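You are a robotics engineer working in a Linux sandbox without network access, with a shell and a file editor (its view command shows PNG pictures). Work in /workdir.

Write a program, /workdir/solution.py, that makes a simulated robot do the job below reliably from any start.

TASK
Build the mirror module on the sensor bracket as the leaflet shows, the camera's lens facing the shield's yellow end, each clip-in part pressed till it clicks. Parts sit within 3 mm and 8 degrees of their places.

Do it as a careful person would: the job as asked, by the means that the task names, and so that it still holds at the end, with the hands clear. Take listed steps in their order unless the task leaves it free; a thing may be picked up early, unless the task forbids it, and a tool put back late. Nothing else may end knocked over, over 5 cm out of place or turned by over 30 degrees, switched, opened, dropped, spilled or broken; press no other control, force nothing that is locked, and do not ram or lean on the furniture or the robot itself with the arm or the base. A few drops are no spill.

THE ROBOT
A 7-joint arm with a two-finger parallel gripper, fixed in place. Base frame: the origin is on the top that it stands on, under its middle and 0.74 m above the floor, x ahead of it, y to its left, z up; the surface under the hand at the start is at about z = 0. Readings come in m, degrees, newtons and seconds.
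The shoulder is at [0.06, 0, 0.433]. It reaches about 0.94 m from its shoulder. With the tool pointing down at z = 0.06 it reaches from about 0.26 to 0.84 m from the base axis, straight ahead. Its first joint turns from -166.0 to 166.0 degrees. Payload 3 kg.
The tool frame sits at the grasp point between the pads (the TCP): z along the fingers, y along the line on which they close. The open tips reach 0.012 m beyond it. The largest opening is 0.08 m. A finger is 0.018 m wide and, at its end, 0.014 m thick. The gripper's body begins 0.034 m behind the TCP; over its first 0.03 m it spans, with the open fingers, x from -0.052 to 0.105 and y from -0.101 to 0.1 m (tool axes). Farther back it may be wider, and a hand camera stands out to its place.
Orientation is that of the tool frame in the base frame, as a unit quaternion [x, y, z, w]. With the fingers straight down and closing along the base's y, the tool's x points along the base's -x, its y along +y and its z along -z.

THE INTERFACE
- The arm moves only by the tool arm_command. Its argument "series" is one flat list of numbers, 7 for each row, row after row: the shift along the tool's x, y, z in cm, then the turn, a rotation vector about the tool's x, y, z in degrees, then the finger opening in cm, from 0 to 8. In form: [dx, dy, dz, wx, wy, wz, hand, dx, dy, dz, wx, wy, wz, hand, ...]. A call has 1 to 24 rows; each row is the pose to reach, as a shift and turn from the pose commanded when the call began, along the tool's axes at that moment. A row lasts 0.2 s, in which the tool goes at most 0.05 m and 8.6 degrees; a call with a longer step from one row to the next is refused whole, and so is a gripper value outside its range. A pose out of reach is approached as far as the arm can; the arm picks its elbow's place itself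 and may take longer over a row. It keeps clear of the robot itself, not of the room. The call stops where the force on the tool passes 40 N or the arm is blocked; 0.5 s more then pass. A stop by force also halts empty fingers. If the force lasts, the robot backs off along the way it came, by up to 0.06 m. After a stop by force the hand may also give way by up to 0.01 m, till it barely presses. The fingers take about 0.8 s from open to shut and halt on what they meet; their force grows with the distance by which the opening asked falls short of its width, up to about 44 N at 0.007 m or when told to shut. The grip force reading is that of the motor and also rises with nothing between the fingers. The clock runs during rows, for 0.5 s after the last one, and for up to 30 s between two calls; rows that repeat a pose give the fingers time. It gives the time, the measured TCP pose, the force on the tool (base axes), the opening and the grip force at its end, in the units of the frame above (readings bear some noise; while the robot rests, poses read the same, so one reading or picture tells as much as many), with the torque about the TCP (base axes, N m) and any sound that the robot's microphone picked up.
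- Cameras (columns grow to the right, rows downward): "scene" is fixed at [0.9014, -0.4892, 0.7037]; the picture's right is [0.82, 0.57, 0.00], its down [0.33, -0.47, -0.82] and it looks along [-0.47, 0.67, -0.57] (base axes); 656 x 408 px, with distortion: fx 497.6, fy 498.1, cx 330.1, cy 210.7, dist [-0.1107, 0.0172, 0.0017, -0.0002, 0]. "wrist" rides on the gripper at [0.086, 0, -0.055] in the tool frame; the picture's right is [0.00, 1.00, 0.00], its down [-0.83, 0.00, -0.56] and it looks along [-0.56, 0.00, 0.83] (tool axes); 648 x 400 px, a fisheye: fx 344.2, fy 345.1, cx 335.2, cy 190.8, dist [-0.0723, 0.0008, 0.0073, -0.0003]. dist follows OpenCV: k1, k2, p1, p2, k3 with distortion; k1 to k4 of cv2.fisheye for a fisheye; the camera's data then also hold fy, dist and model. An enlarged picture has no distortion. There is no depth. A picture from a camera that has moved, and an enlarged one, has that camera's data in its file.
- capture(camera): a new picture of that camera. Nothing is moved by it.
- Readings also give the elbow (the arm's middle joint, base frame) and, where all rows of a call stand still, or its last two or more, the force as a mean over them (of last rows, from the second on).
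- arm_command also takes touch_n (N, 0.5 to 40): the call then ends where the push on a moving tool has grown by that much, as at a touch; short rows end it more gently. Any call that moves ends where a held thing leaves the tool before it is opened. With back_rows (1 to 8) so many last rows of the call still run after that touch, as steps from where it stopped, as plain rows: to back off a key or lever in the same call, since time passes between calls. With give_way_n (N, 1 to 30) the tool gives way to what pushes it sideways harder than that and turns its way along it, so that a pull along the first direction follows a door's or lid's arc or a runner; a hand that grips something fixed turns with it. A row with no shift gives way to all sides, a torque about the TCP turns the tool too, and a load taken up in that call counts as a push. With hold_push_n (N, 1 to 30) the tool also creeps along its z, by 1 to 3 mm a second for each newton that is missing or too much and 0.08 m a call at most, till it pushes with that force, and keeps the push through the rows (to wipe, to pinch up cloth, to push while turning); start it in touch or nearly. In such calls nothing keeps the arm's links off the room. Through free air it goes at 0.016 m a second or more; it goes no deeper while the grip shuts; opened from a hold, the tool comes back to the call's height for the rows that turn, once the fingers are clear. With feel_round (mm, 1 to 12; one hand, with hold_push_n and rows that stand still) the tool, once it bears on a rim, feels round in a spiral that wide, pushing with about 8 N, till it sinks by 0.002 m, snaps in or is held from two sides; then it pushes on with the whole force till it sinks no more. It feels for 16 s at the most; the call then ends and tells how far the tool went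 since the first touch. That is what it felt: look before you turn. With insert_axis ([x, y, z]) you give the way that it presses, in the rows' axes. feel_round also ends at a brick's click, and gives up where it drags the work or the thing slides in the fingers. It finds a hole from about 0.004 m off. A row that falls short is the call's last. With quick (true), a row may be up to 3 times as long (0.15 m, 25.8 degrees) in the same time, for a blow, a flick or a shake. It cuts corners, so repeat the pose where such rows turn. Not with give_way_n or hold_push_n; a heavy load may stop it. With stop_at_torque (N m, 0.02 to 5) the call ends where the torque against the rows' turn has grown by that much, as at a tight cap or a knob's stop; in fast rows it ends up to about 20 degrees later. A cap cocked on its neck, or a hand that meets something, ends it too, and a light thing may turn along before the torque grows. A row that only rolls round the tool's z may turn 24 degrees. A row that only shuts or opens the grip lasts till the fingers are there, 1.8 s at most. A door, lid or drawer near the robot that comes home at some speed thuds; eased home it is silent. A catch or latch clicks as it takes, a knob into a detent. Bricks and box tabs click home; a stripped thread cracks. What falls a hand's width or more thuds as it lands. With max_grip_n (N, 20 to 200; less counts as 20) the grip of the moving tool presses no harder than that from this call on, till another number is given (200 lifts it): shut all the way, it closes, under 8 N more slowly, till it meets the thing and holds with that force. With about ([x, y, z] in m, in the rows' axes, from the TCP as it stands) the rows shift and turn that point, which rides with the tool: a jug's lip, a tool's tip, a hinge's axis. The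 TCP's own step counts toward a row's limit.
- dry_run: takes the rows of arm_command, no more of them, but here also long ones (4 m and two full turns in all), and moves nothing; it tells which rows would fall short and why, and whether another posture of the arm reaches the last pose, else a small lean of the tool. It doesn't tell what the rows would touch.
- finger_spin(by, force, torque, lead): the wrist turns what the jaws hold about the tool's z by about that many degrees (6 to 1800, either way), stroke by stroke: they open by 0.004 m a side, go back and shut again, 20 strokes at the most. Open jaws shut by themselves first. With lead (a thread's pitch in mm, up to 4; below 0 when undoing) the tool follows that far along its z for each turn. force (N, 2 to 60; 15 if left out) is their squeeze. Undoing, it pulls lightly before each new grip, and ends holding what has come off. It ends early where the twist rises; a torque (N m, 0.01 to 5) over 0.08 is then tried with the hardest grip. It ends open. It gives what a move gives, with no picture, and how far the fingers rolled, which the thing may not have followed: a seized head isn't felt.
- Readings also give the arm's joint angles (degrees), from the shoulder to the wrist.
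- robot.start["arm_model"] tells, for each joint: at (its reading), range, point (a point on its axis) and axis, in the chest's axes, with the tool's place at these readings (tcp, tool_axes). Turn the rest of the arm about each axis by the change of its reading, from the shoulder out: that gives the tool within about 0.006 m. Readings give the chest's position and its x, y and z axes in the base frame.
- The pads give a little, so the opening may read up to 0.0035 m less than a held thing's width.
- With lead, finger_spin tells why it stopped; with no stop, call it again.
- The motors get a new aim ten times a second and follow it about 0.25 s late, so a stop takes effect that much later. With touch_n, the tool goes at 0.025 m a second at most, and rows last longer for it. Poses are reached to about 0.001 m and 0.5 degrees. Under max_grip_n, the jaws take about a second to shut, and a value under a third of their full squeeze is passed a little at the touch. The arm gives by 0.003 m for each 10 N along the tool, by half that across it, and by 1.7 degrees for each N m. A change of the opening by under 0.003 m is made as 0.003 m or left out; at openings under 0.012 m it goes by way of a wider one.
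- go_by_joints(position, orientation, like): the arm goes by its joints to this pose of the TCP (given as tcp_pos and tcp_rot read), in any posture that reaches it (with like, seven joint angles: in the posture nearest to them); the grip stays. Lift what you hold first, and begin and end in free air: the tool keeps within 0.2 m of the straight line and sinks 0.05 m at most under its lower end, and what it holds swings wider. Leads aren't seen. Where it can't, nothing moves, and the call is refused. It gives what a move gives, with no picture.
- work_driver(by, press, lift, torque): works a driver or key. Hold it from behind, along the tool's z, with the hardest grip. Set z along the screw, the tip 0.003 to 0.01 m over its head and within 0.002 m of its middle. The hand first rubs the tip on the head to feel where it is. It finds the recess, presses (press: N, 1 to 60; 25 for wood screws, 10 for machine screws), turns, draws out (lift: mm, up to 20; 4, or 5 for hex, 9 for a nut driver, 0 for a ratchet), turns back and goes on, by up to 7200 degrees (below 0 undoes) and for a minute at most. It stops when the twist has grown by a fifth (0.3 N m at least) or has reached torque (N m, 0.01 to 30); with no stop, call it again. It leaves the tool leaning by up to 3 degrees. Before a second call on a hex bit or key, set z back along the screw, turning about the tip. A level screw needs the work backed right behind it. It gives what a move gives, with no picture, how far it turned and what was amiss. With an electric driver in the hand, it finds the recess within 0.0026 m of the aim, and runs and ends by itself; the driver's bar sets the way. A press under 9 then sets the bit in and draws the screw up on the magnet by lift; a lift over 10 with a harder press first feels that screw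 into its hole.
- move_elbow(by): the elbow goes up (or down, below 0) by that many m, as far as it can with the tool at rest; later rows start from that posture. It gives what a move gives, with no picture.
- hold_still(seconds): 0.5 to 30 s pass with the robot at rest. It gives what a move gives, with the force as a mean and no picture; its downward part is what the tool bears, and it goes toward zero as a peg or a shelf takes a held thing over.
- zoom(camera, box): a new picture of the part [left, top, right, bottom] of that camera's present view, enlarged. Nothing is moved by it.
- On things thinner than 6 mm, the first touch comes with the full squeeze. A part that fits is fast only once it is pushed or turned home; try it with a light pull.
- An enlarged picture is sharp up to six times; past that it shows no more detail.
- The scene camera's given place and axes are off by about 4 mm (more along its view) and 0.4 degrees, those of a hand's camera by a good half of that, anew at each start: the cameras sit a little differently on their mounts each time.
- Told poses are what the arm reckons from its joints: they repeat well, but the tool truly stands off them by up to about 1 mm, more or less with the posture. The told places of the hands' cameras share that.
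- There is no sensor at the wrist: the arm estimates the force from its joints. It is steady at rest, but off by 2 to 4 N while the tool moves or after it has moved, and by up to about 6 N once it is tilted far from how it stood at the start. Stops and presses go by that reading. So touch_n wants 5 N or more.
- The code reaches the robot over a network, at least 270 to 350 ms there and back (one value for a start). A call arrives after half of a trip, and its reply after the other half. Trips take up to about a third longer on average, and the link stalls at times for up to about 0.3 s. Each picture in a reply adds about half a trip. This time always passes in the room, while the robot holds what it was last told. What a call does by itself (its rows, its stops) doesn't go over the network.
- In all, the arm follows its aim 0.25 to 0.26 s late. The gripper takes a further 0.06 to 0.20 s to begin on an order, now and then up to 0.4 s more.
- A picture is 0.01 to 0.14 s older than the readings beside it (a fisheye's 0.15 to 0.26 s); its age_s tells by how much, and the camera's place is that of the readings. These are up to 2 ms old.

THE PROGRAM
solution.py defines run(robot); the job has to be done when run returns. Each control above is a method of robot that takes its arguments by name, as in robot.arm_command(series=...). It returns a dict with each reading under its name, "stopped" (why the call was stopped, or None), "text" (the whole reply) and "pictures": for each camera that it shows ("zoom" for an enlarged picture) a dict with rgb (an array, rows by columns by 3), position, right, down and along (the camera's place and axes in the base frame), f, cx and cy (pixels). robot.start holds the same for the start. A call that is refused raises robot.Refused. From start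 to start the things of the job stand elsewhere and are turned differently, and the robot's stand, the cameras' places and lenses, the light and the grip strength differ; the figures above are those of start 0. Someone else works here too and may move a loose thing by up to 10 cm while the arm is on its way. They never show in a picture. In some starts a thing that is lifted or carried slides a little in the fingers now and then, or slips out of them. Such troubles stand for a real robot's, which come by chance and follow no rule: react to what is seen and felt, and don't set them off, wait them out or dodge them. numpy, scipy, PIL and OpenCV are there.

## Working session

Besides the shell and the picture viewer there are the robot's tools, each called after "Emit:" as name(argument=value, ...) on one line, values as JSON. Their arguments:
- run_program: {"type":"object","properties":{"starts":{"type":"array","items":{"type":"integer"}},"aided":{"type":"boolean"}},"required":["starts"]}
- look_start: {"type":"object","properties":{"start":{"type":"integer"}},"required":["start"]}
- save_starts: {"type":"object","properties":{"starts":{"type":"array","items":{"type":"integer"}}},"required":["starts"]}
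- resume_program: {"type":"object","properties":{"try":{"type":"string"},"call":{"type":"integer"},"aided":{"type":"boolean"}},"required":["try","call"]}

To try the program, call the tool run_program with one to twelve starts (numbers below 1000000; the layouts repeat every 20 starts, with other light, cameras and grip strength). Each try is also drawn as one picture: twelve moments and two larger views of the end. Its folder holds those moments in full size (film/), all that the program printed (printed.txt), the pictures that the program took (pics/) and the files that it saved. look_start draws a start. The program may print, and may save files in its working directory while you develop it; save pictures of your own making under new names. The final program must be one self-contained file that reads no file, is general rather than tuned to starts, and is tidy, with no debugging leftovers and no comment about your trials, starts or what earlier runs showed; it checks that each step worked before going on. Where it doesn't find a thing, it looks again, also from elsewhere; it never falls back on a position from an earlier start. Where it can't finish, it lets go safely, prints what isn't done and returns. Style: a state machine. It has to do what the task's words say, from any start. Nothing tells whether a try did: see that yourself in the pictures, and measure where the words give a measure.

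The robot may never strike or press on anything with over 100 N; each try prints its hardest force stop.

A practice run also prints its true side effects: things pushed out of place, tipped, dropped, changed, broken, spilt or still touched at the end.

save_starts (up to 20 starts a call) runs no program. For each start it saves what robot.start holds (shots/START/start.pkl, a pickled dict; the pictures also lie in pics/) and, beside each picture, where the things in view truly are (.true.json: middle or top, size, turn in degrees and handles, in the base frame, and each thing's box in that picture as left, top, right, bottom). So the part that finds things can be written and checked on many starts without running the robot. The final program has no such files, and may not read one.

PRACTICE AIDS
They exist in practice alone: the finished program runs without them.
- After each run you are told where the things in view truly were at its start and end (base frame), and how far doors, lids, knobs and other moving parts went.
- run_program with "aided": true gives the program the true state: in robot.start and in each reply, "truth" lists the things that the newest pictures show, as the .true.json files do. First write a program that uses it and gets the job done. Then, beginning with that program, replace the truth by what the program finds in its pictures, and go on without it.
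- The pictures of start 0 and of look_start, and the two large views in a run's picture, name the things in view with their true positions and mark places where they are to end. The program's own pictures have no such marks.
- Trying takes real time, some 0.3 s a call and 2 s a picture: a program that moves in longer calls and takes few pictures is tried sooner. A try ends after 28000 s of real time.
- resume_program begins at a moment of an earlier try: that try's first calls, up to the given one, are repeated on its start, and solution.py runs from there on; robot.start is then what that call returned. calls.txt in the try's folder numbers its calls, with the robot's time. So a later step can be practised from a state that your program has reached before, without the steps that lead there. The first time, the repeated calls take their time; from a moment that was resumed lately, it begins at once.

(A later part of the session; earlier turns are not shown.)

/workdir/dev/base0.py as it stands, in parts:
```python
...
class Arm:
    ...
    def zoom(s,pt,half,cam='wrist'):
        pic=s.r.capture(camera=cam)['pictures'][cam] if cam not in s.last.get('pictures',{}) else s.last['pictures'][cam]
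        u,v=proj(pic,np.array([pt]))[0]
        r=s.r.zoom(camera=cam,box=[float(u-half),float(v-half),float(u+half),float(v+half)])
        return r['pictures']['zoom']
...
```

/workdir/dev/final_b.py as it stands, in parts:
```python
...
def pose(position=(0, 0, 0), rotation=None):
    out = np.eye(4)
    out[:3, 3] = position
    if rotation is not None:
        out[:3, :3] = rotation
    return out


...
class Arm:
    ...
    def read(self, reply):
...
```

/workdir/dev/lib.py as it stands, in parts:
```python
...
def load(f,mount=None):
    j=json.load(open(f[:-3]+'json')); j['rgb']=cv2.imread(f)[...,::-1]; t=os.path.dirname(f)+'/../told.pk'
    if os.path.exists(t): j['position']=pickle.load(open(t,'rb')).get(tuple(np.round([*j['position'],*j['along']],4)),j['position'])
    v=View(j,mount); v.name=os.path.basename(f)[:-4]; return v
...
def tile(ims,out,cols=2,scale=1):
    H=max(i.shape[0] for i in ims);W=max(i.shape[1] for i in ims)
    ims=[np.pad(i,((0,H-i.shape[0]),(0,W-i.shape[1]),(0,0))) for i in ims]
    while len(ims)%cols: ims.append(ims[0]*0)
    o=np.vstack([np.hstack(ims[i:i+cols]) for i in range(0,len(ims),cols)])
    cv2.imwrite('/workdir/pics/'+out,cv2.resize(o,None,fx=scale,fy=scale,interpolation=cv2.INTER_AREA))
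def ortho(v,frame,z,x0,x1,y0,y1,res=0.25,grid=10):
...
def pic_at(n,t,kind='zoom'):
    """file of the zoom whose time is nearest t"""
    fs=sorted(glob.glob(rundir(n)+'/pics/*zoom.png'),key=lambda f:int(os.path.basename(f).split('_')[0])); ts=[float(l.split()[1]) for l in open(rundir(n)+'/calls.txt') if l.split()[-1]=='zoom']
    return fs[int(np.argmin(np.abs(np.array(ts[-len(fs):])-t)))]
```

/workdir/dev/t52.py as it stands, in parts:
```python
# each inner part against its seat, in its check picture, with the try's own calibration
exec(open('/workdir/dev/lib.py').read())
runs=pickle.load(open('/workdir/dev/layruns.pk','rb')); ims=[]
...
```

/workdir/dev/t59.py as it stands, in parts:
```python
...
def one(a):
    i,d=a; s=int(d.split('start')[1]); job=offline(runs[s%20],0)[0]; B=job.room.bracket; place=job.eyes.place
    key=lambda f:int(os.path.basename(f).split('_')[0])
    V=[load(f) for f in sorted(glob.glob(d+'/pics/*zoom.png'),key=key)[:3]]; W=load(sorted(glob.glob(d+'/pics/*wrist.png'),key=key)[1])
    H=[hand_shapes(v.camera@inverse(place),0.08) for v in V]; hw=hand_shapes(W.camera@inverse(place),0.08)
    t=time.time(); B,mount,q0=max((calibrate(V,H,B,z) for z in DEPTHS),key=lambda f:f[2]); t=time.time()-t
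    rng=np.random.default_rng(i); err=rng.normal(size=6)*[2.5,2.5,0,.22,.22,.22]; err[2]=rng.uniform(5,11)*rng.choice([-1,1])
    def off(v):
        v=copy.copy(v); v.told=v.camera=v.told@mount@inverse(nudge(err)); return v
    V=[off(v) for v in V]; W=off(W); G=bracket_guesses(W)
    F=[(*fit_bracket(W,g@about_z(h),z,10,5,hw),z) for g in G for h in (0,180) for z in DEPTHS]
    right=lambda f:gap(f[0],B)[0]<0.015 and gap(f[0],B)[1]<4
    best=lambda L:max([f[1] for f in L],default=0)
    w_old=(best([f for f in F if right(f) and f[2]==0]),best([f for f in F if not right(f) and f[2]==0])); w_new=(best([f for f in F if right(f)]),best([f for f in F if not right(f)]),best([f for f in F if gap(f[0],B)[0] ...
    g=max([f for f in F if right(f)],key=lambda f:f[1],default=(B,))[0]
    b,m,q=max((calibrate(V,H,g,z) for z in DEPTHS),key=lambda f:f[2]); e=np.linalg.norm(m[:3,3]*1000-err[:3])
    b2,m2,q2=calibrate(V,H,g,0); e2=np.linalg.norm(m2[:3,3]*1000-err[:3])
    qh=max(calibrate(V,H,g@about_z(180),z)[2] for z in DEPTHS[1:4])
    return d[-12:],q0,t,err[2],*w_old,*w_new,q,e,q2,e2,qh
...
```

View /workdir/pics/inner45.png

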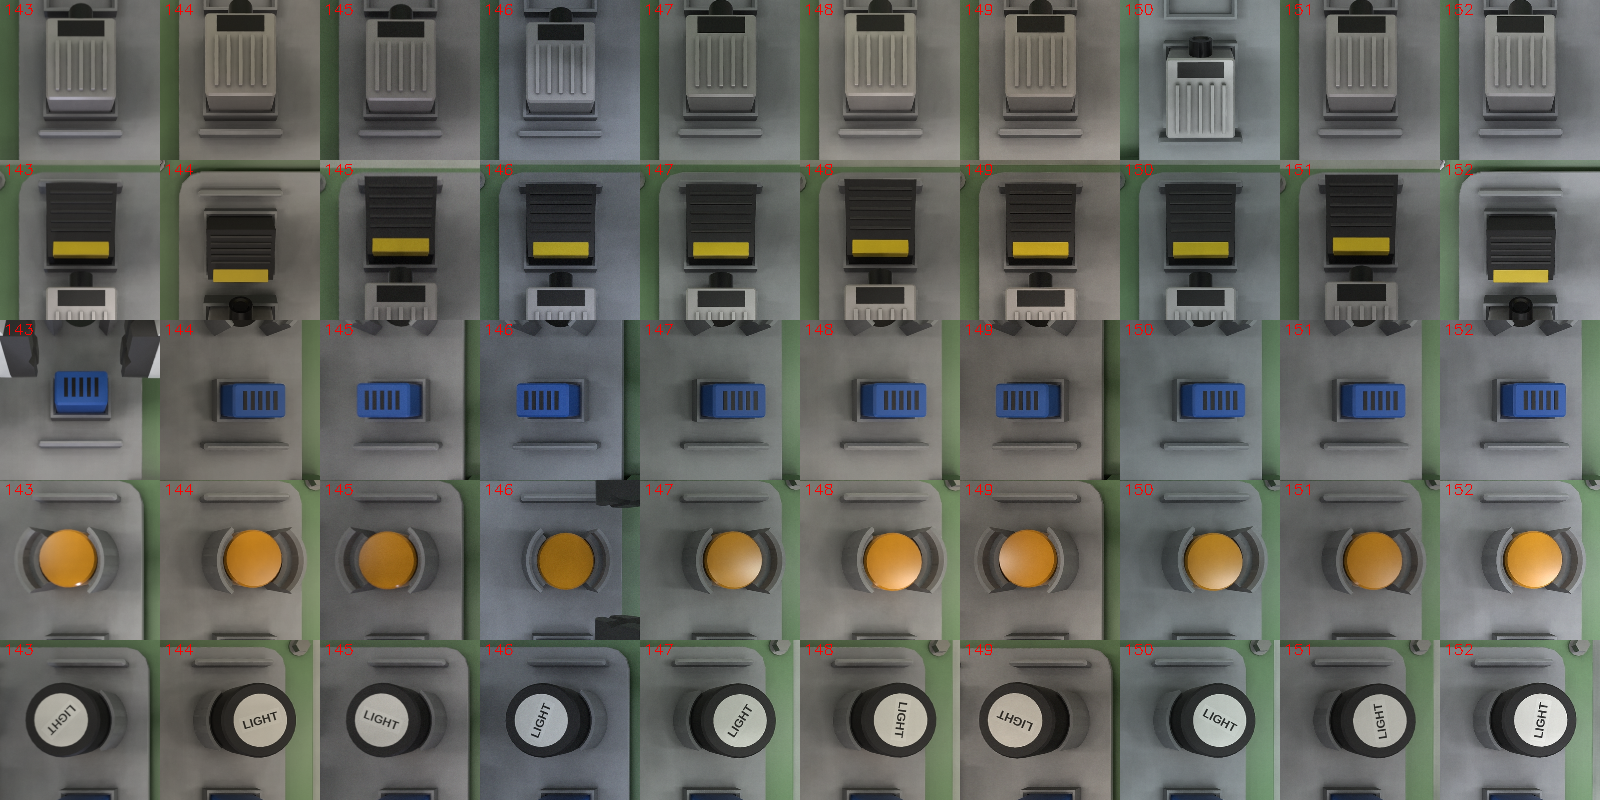

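View /workdir/pics/inner46.png

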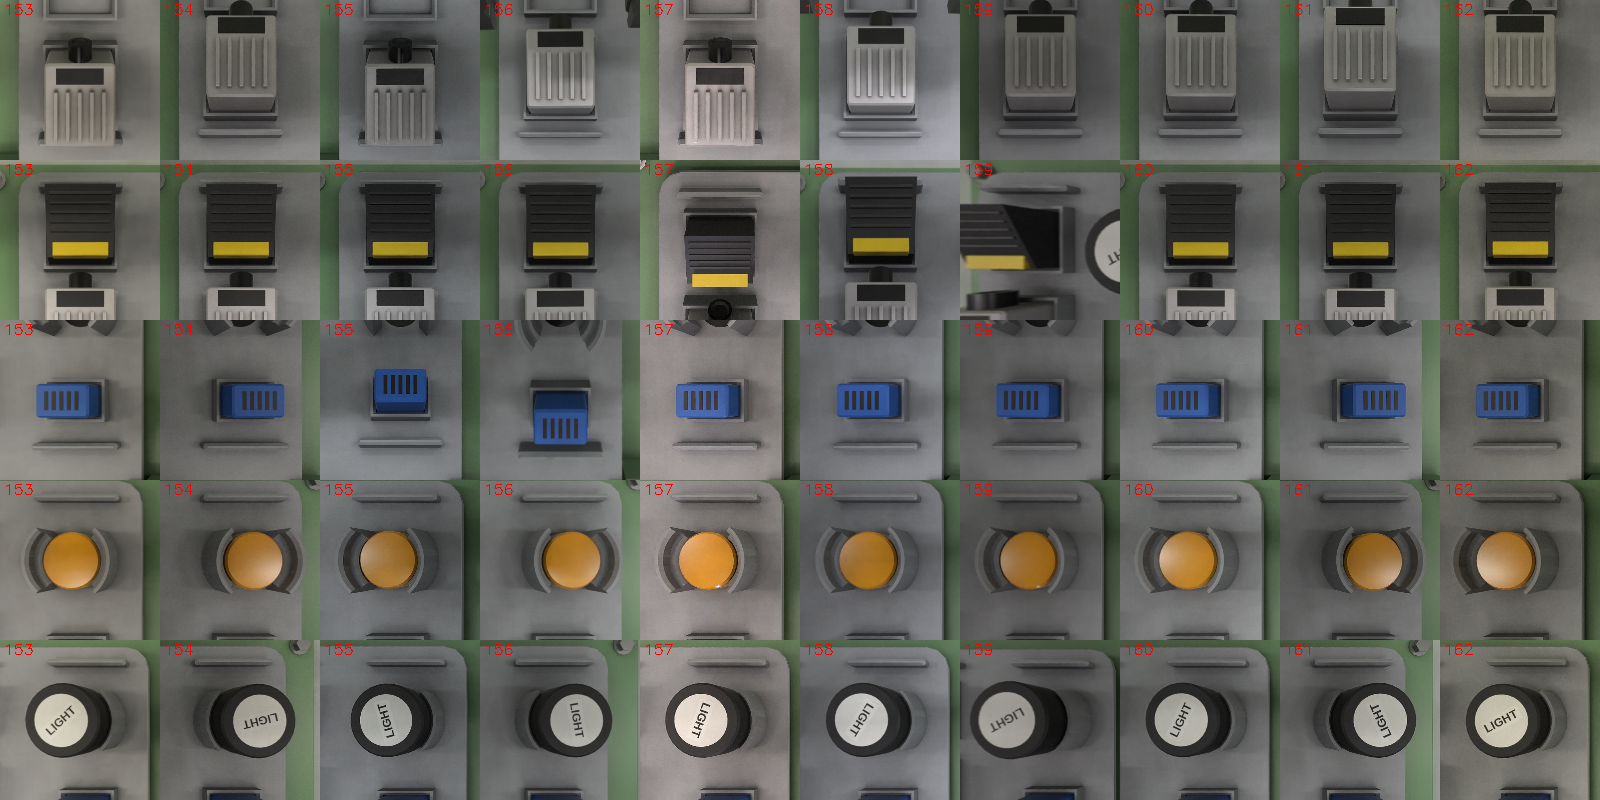

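```bash
cd /workdir && cat > dev/t61.py <<'E'
# calls leading up to each mid-run search
import glob,sys
ab={'arm_command':'a','go_by_joints':'G','hold_still':'h','zoom':'Z','capture':'C'}
for n in sys.argv[1:]:
  for d in sorted(glob.glob('/workdir/runs/%03d_*'%int(n))):
    C=[l.split() for l in open(d+'/calls.txt')]; ts=[(i,float(c[1])) for i,c in enumerate(C) if c[3]=='capture']
    first=[float(c[1]) for c in C if c[3]=='arm_command'][1]
    g=[]
    for i,t in ts:
        if t>first and (not g or t-g[-1][-1][1]>25): g.append([(i,t)])
        elif t>first: g[-1].append((i,t))
    for x in g:
        i=x[0][0]; S=''.join(ab.get(c[3],'?') for c in C)
        print(d.split('start')[1],C[i][0],C[i][1],S[max(0,i-22):i].rjust(22),'|',S[i:i+26])
E
python3 dev/t61.py 45 46; head -5 runs/046_start156/calls.txt; grep -c . runs/046_start156/calls.txt; awk '{print NF}' runs/04[56]_*/calls.txt | sort | uniq -c
```

```text
143 193 395.0 aaaaaaaaZaGhZaaaaaaaGh | CGhZGGhZGGhZGhZGGhZGGhZGGh
143 318 668.4 ZZaaaaaaaaaZaGGhZaaaGh | CZGhZaaaaGGhaZZaaaaaaaaaaa
146 105 211.7 aaaaaaaZaGhZaaaaGaaaGh | CGhZGhZGGhZaGhZaaaaGGGhaZa
146 183 379.7 aaaaaaZaGhZaaaaGGaaaGh | CGhZGGhZGGhZGhZGhZGGhZaGhZ
146 240 493.8 aaaaaaZaGGhZaaaaGaaaGh | CGhZGhZGGhZaGGhZaaaaGhaZZa
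146 417 869.2 aaaaaaaZaGhZaaaaGaaaGh | CGhZGGhZGGhZGhZGhZGGhZaGhZ
147 65 132.2 CGGhCZaGGhZaaaaGGaaaGh | CGhZGGhZGGhZGhZGhZGGhZaGhZ
147 149 308.2 aaaaaaZaGhZaaaaGaaaGGh | CGhZGhZGGhZGhZGhZGGhZaGGhZ
147 308 653.5 aaaaaaZaGGhZaaaaaaaGGh | CGhZGGhZGGhZGhZGGhZGGhZaGG
148 61 127.2 hCGhCZZaGhZaaaaGaaaGGh | CGhZGGhZGGhZaGGhZaaaaGhaZZ
148 208 420.0 aaaaZaGhZGhZaaaaGaaaGh | CGhZGGhZGGhZGhZGhZGGhZaGhZ
149 102 211.7 ZaaaaaaaaaZaGhZaaaaaGh | CZZZZGhZaaaaGhaZZaaaaaaaaa
150 51 95.2 CZZZGhCGGhCGhCZaGhZGGh | CZGhZaaaaGGhaZZaaaaaaaaaZa
150 196 376.6 aaaaaaZaGGhZaaaaGaaaGh | CGhZGGhZGGhZGGhZGhZGGhZaGh
151 109 230.8 ZaaaaaaaaaZaGhZaaaaaGh | CZZGhZaaaaGGhaZZaaaaaaaaaa
151 171 351.8 ZaaaaaaZaGhZaaaaGaaaGh | CGhZGGhZGGhZaGhZaaaaGhaZZa
151 343 716.4 GhaZaaaaGGhZaaaaGaaaGh | CGhZGhZGGhZGhZGhZGGhZaGGhZ
152 221 452.1 aaaaaaZaGhZaaaaGGaaaGh | CGhZGhZGGhZaGGhZaaaaGGhaZa
152 326 681.6 aaaaaaaZaGhZaaaaGaaaGh | CGhZGhZGGhZGhZGhZGGhZaGhZa
153 172 336.7 GGhaZaaaaGGhZaaaaaaaGh | CGhZGGhZGGhZaGhZaaaaGhaZZa
155 57 125.4 hCGGhCaGGhZaaaaGhaaaGh | CGhZGGhZGGhZGhZGhZGGhZaGhZ
155 119 264.1 aaaaaZaGGhZaaaaGGaaaGh | CGGhZGhZGGhZaGhZaaaaGhaZaa
155 308 666.8 aaaGhaZZaaaaaaaaaZGGGh | CGGhCGGhCGhCZaGGhZaaaaaaaa
155 352 774.0 aaaaaaaZaGGhZaaaaaaaGh | CGhZGGhZGGhZaGhZaaaaGGhaZa
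156 115 241.6 aaaaaaaaZaGhZaaaaaaaGh | CGhZGGhZGGhZaGGhZaaaaGaaaG
156 142 297.6 GhZGGhZaGGhZaaaaGaaaGh | CGhZGGhZGGhZaGhZaaaaGhaZaa
156 226 514.1 GhZGhZGGGhZaaaaaaaGGGh | CGGhZGGhZGhZaGhZaaaaGGhaZZ
156 317 698.4 ZZaaaaaaZaGhZaaaaaaaGh | CGhZGGhZGGhZaGhZaaaaGhaZZa
156 430 926.8 GhaZaaaaGhZaaaaGGaaaGh | CGhZGGhZGGhZaGGhZaaaaGGhaZ
156 512 1101.8 GGhaZaaaaGGhZaaaaaaaGh | CGhZGhZGGhZGhZGhZGGhZaGhZa
158 116 242.4 aaaaaaaaaZaGGhZaaaaaGh | CZZZGhZaaaaGGhaZZaaaaaaaaa
158 308 634.0 GGhaZaaaaGGhZaaaaaaaGh | CGhZGhZGGhZGhZGhZGGhZaGGhZ
160 166 351.1 aZZaaaaaaZaGhZaaaaaGGh | CZZZGhZaaaaGhaZZaaaaaaaaaZ
160 260 555.4 GGhaZZaaaaaaaaaZaGhZGh | CZGhZaaaaGhaZaaaaaGhZaaaaG
161 99 202.2 aaaaaaaZaGhZaaaaGaaaGh | CGhZGhZGGhZaGhZaaaaGhaZZaa
162 211 437.5 aaaaaaZaGGhZaaaaaaaGGh | CGhZGGhZGGhZGhZGGhZGGhZaGG
162 249 517.2 GhZGGhZaGGhZaaaaaaaGGh | CGGhZGhZGGhZGGhZGGhZGhZaGG
1 1.9 s arm_command
2 2.2 s capture
3 6.0 s go_by_joints
4 7.3 s hold_still
5 7.7 s capture
570
   7331 4
```

```bash
cd /workdir && cat > dev/t62.py <<'E'
# the last close picture before a search that did not follow a drop, and the first ones after it, as top views of the same spot
exec(open('/workdir/dev/lib.py').read())
ims=[]
for run,s,call in [(45,143,318),(45,149,102),(45,150,51),(45,151,109),(46,158,116),(46,160,166),(46,160,260)]:
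    d='runs/%03d_start%d'%(run,s); C=[l.split() for l in open(d+'/calls.txt')]
    F=sorted(glob.glob(d+'/pics/*zoom.png'),key=lambda f:int(os.path.basename(f).split('_')[0]))
    Z=[int(c[0]) for c in C if c[3]=='zoom']; assert len(Z)==len(F)
    W=sorted(glob.glob(d+'/pics/*wrist.png'),key=lambda f:int(os.path.basename(f).split('_')[0]))
    K=[int(c[0]) for c in C if c[3]=='capture']
    before=load([f for f,n in zip(F,Z) if n<call][-1]); after=load(W[len(W)-(len(K)-K.index(call))])
    c=before.camera; p=c[:3,3]+c[:3,2]*(0.01-c[2,3])/c[2,2]; fr=pose(np.r_[p[:2],0])
    for v in (before,after):
        im=ortho(v,fr,5,-140,140,-140,140,0.8,0); cv2.drawMarker(im,(175,175),(0,0,255),cv2.MARKER_CROSS,14); cv2.putText(im,f'{s} {call} '+('before' if v is before else 'after'),(3,14),0,0.5,(0,0,255),1); ims.append(im)
tile(ims,'moved.png',4)
E
python3 dev/t62.py
```

```text
(no output)
```

View /workdir/pics/moved.png

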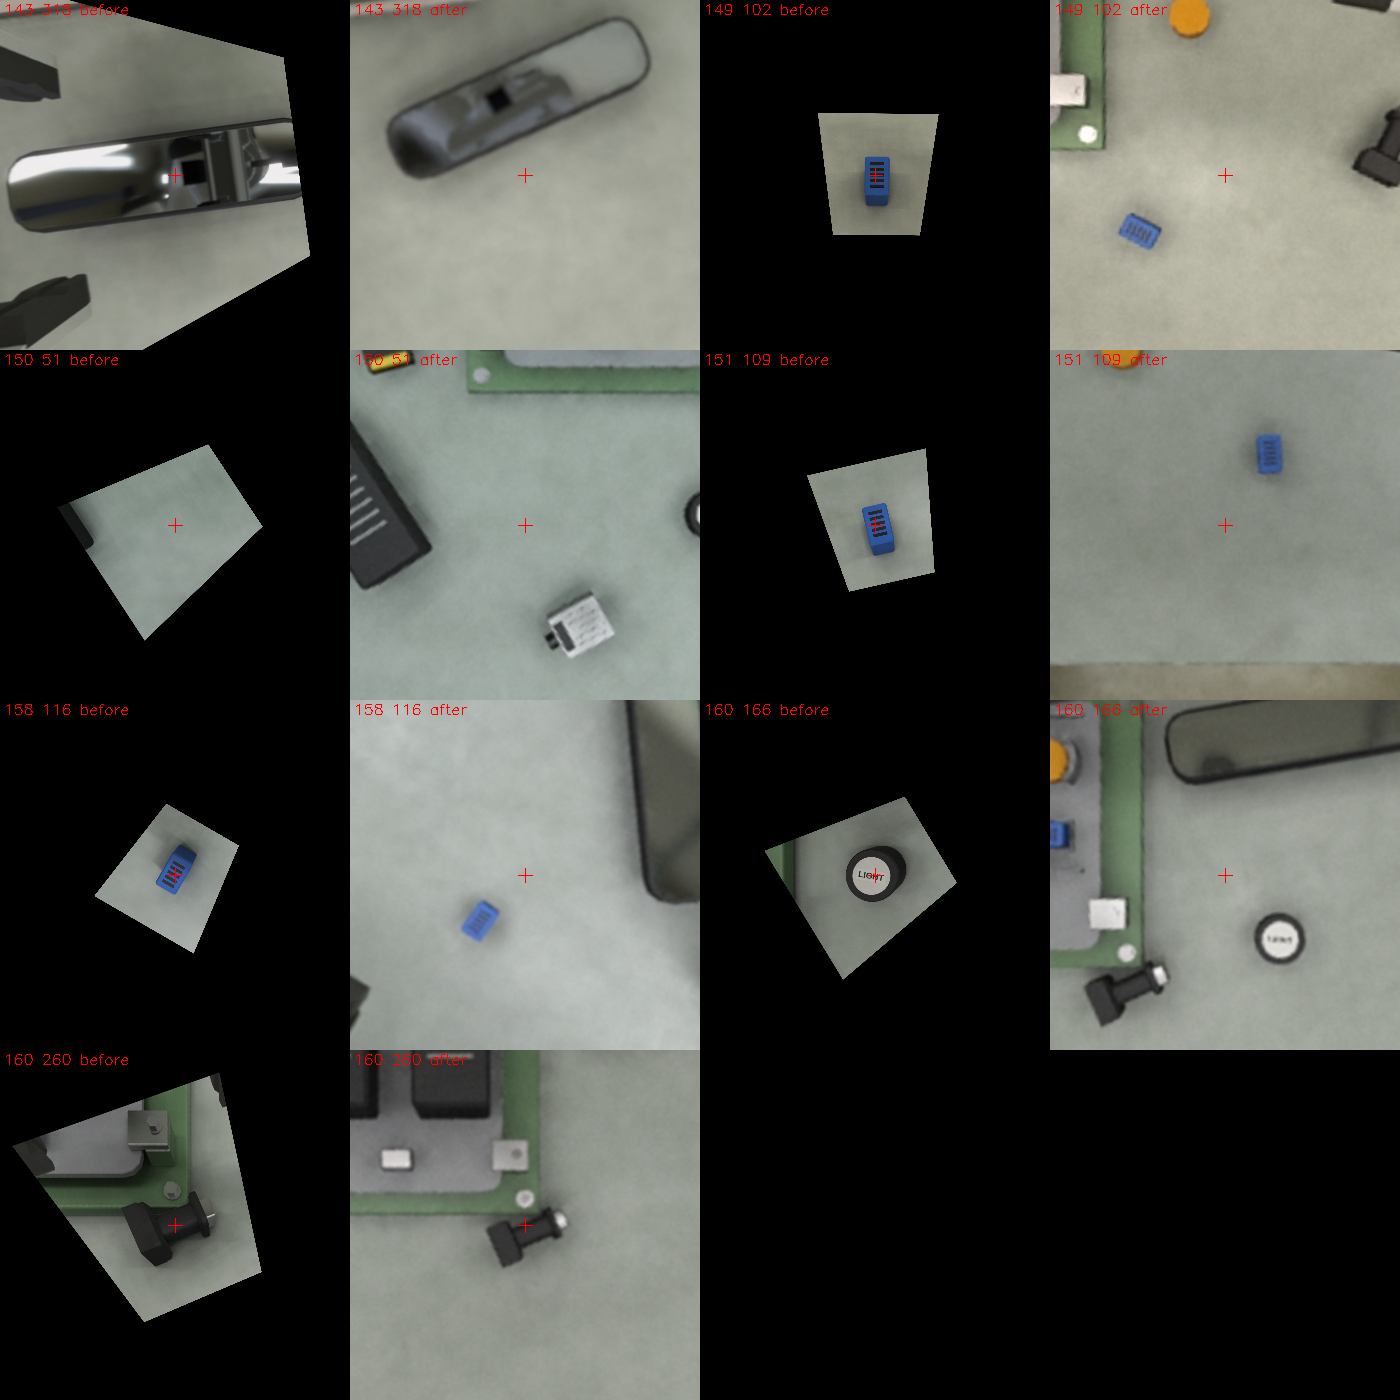

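```bash
cd /workdir && md5sum solution.py runs/04[56]_*/solution.py | awk '{print $1}' | sort | uniq -c && python3 -m py_compile solution.py && echo compiled && cat runs/04[56]_*/printed.txt | sort | uniq -c && grep -nE "open\(|pickle|truth|imwrite|#dbg" solution.py
```

```text
     21 0d2387beac237d241fef3702804c99d5
compiled
     20 The mirror module is built.
```

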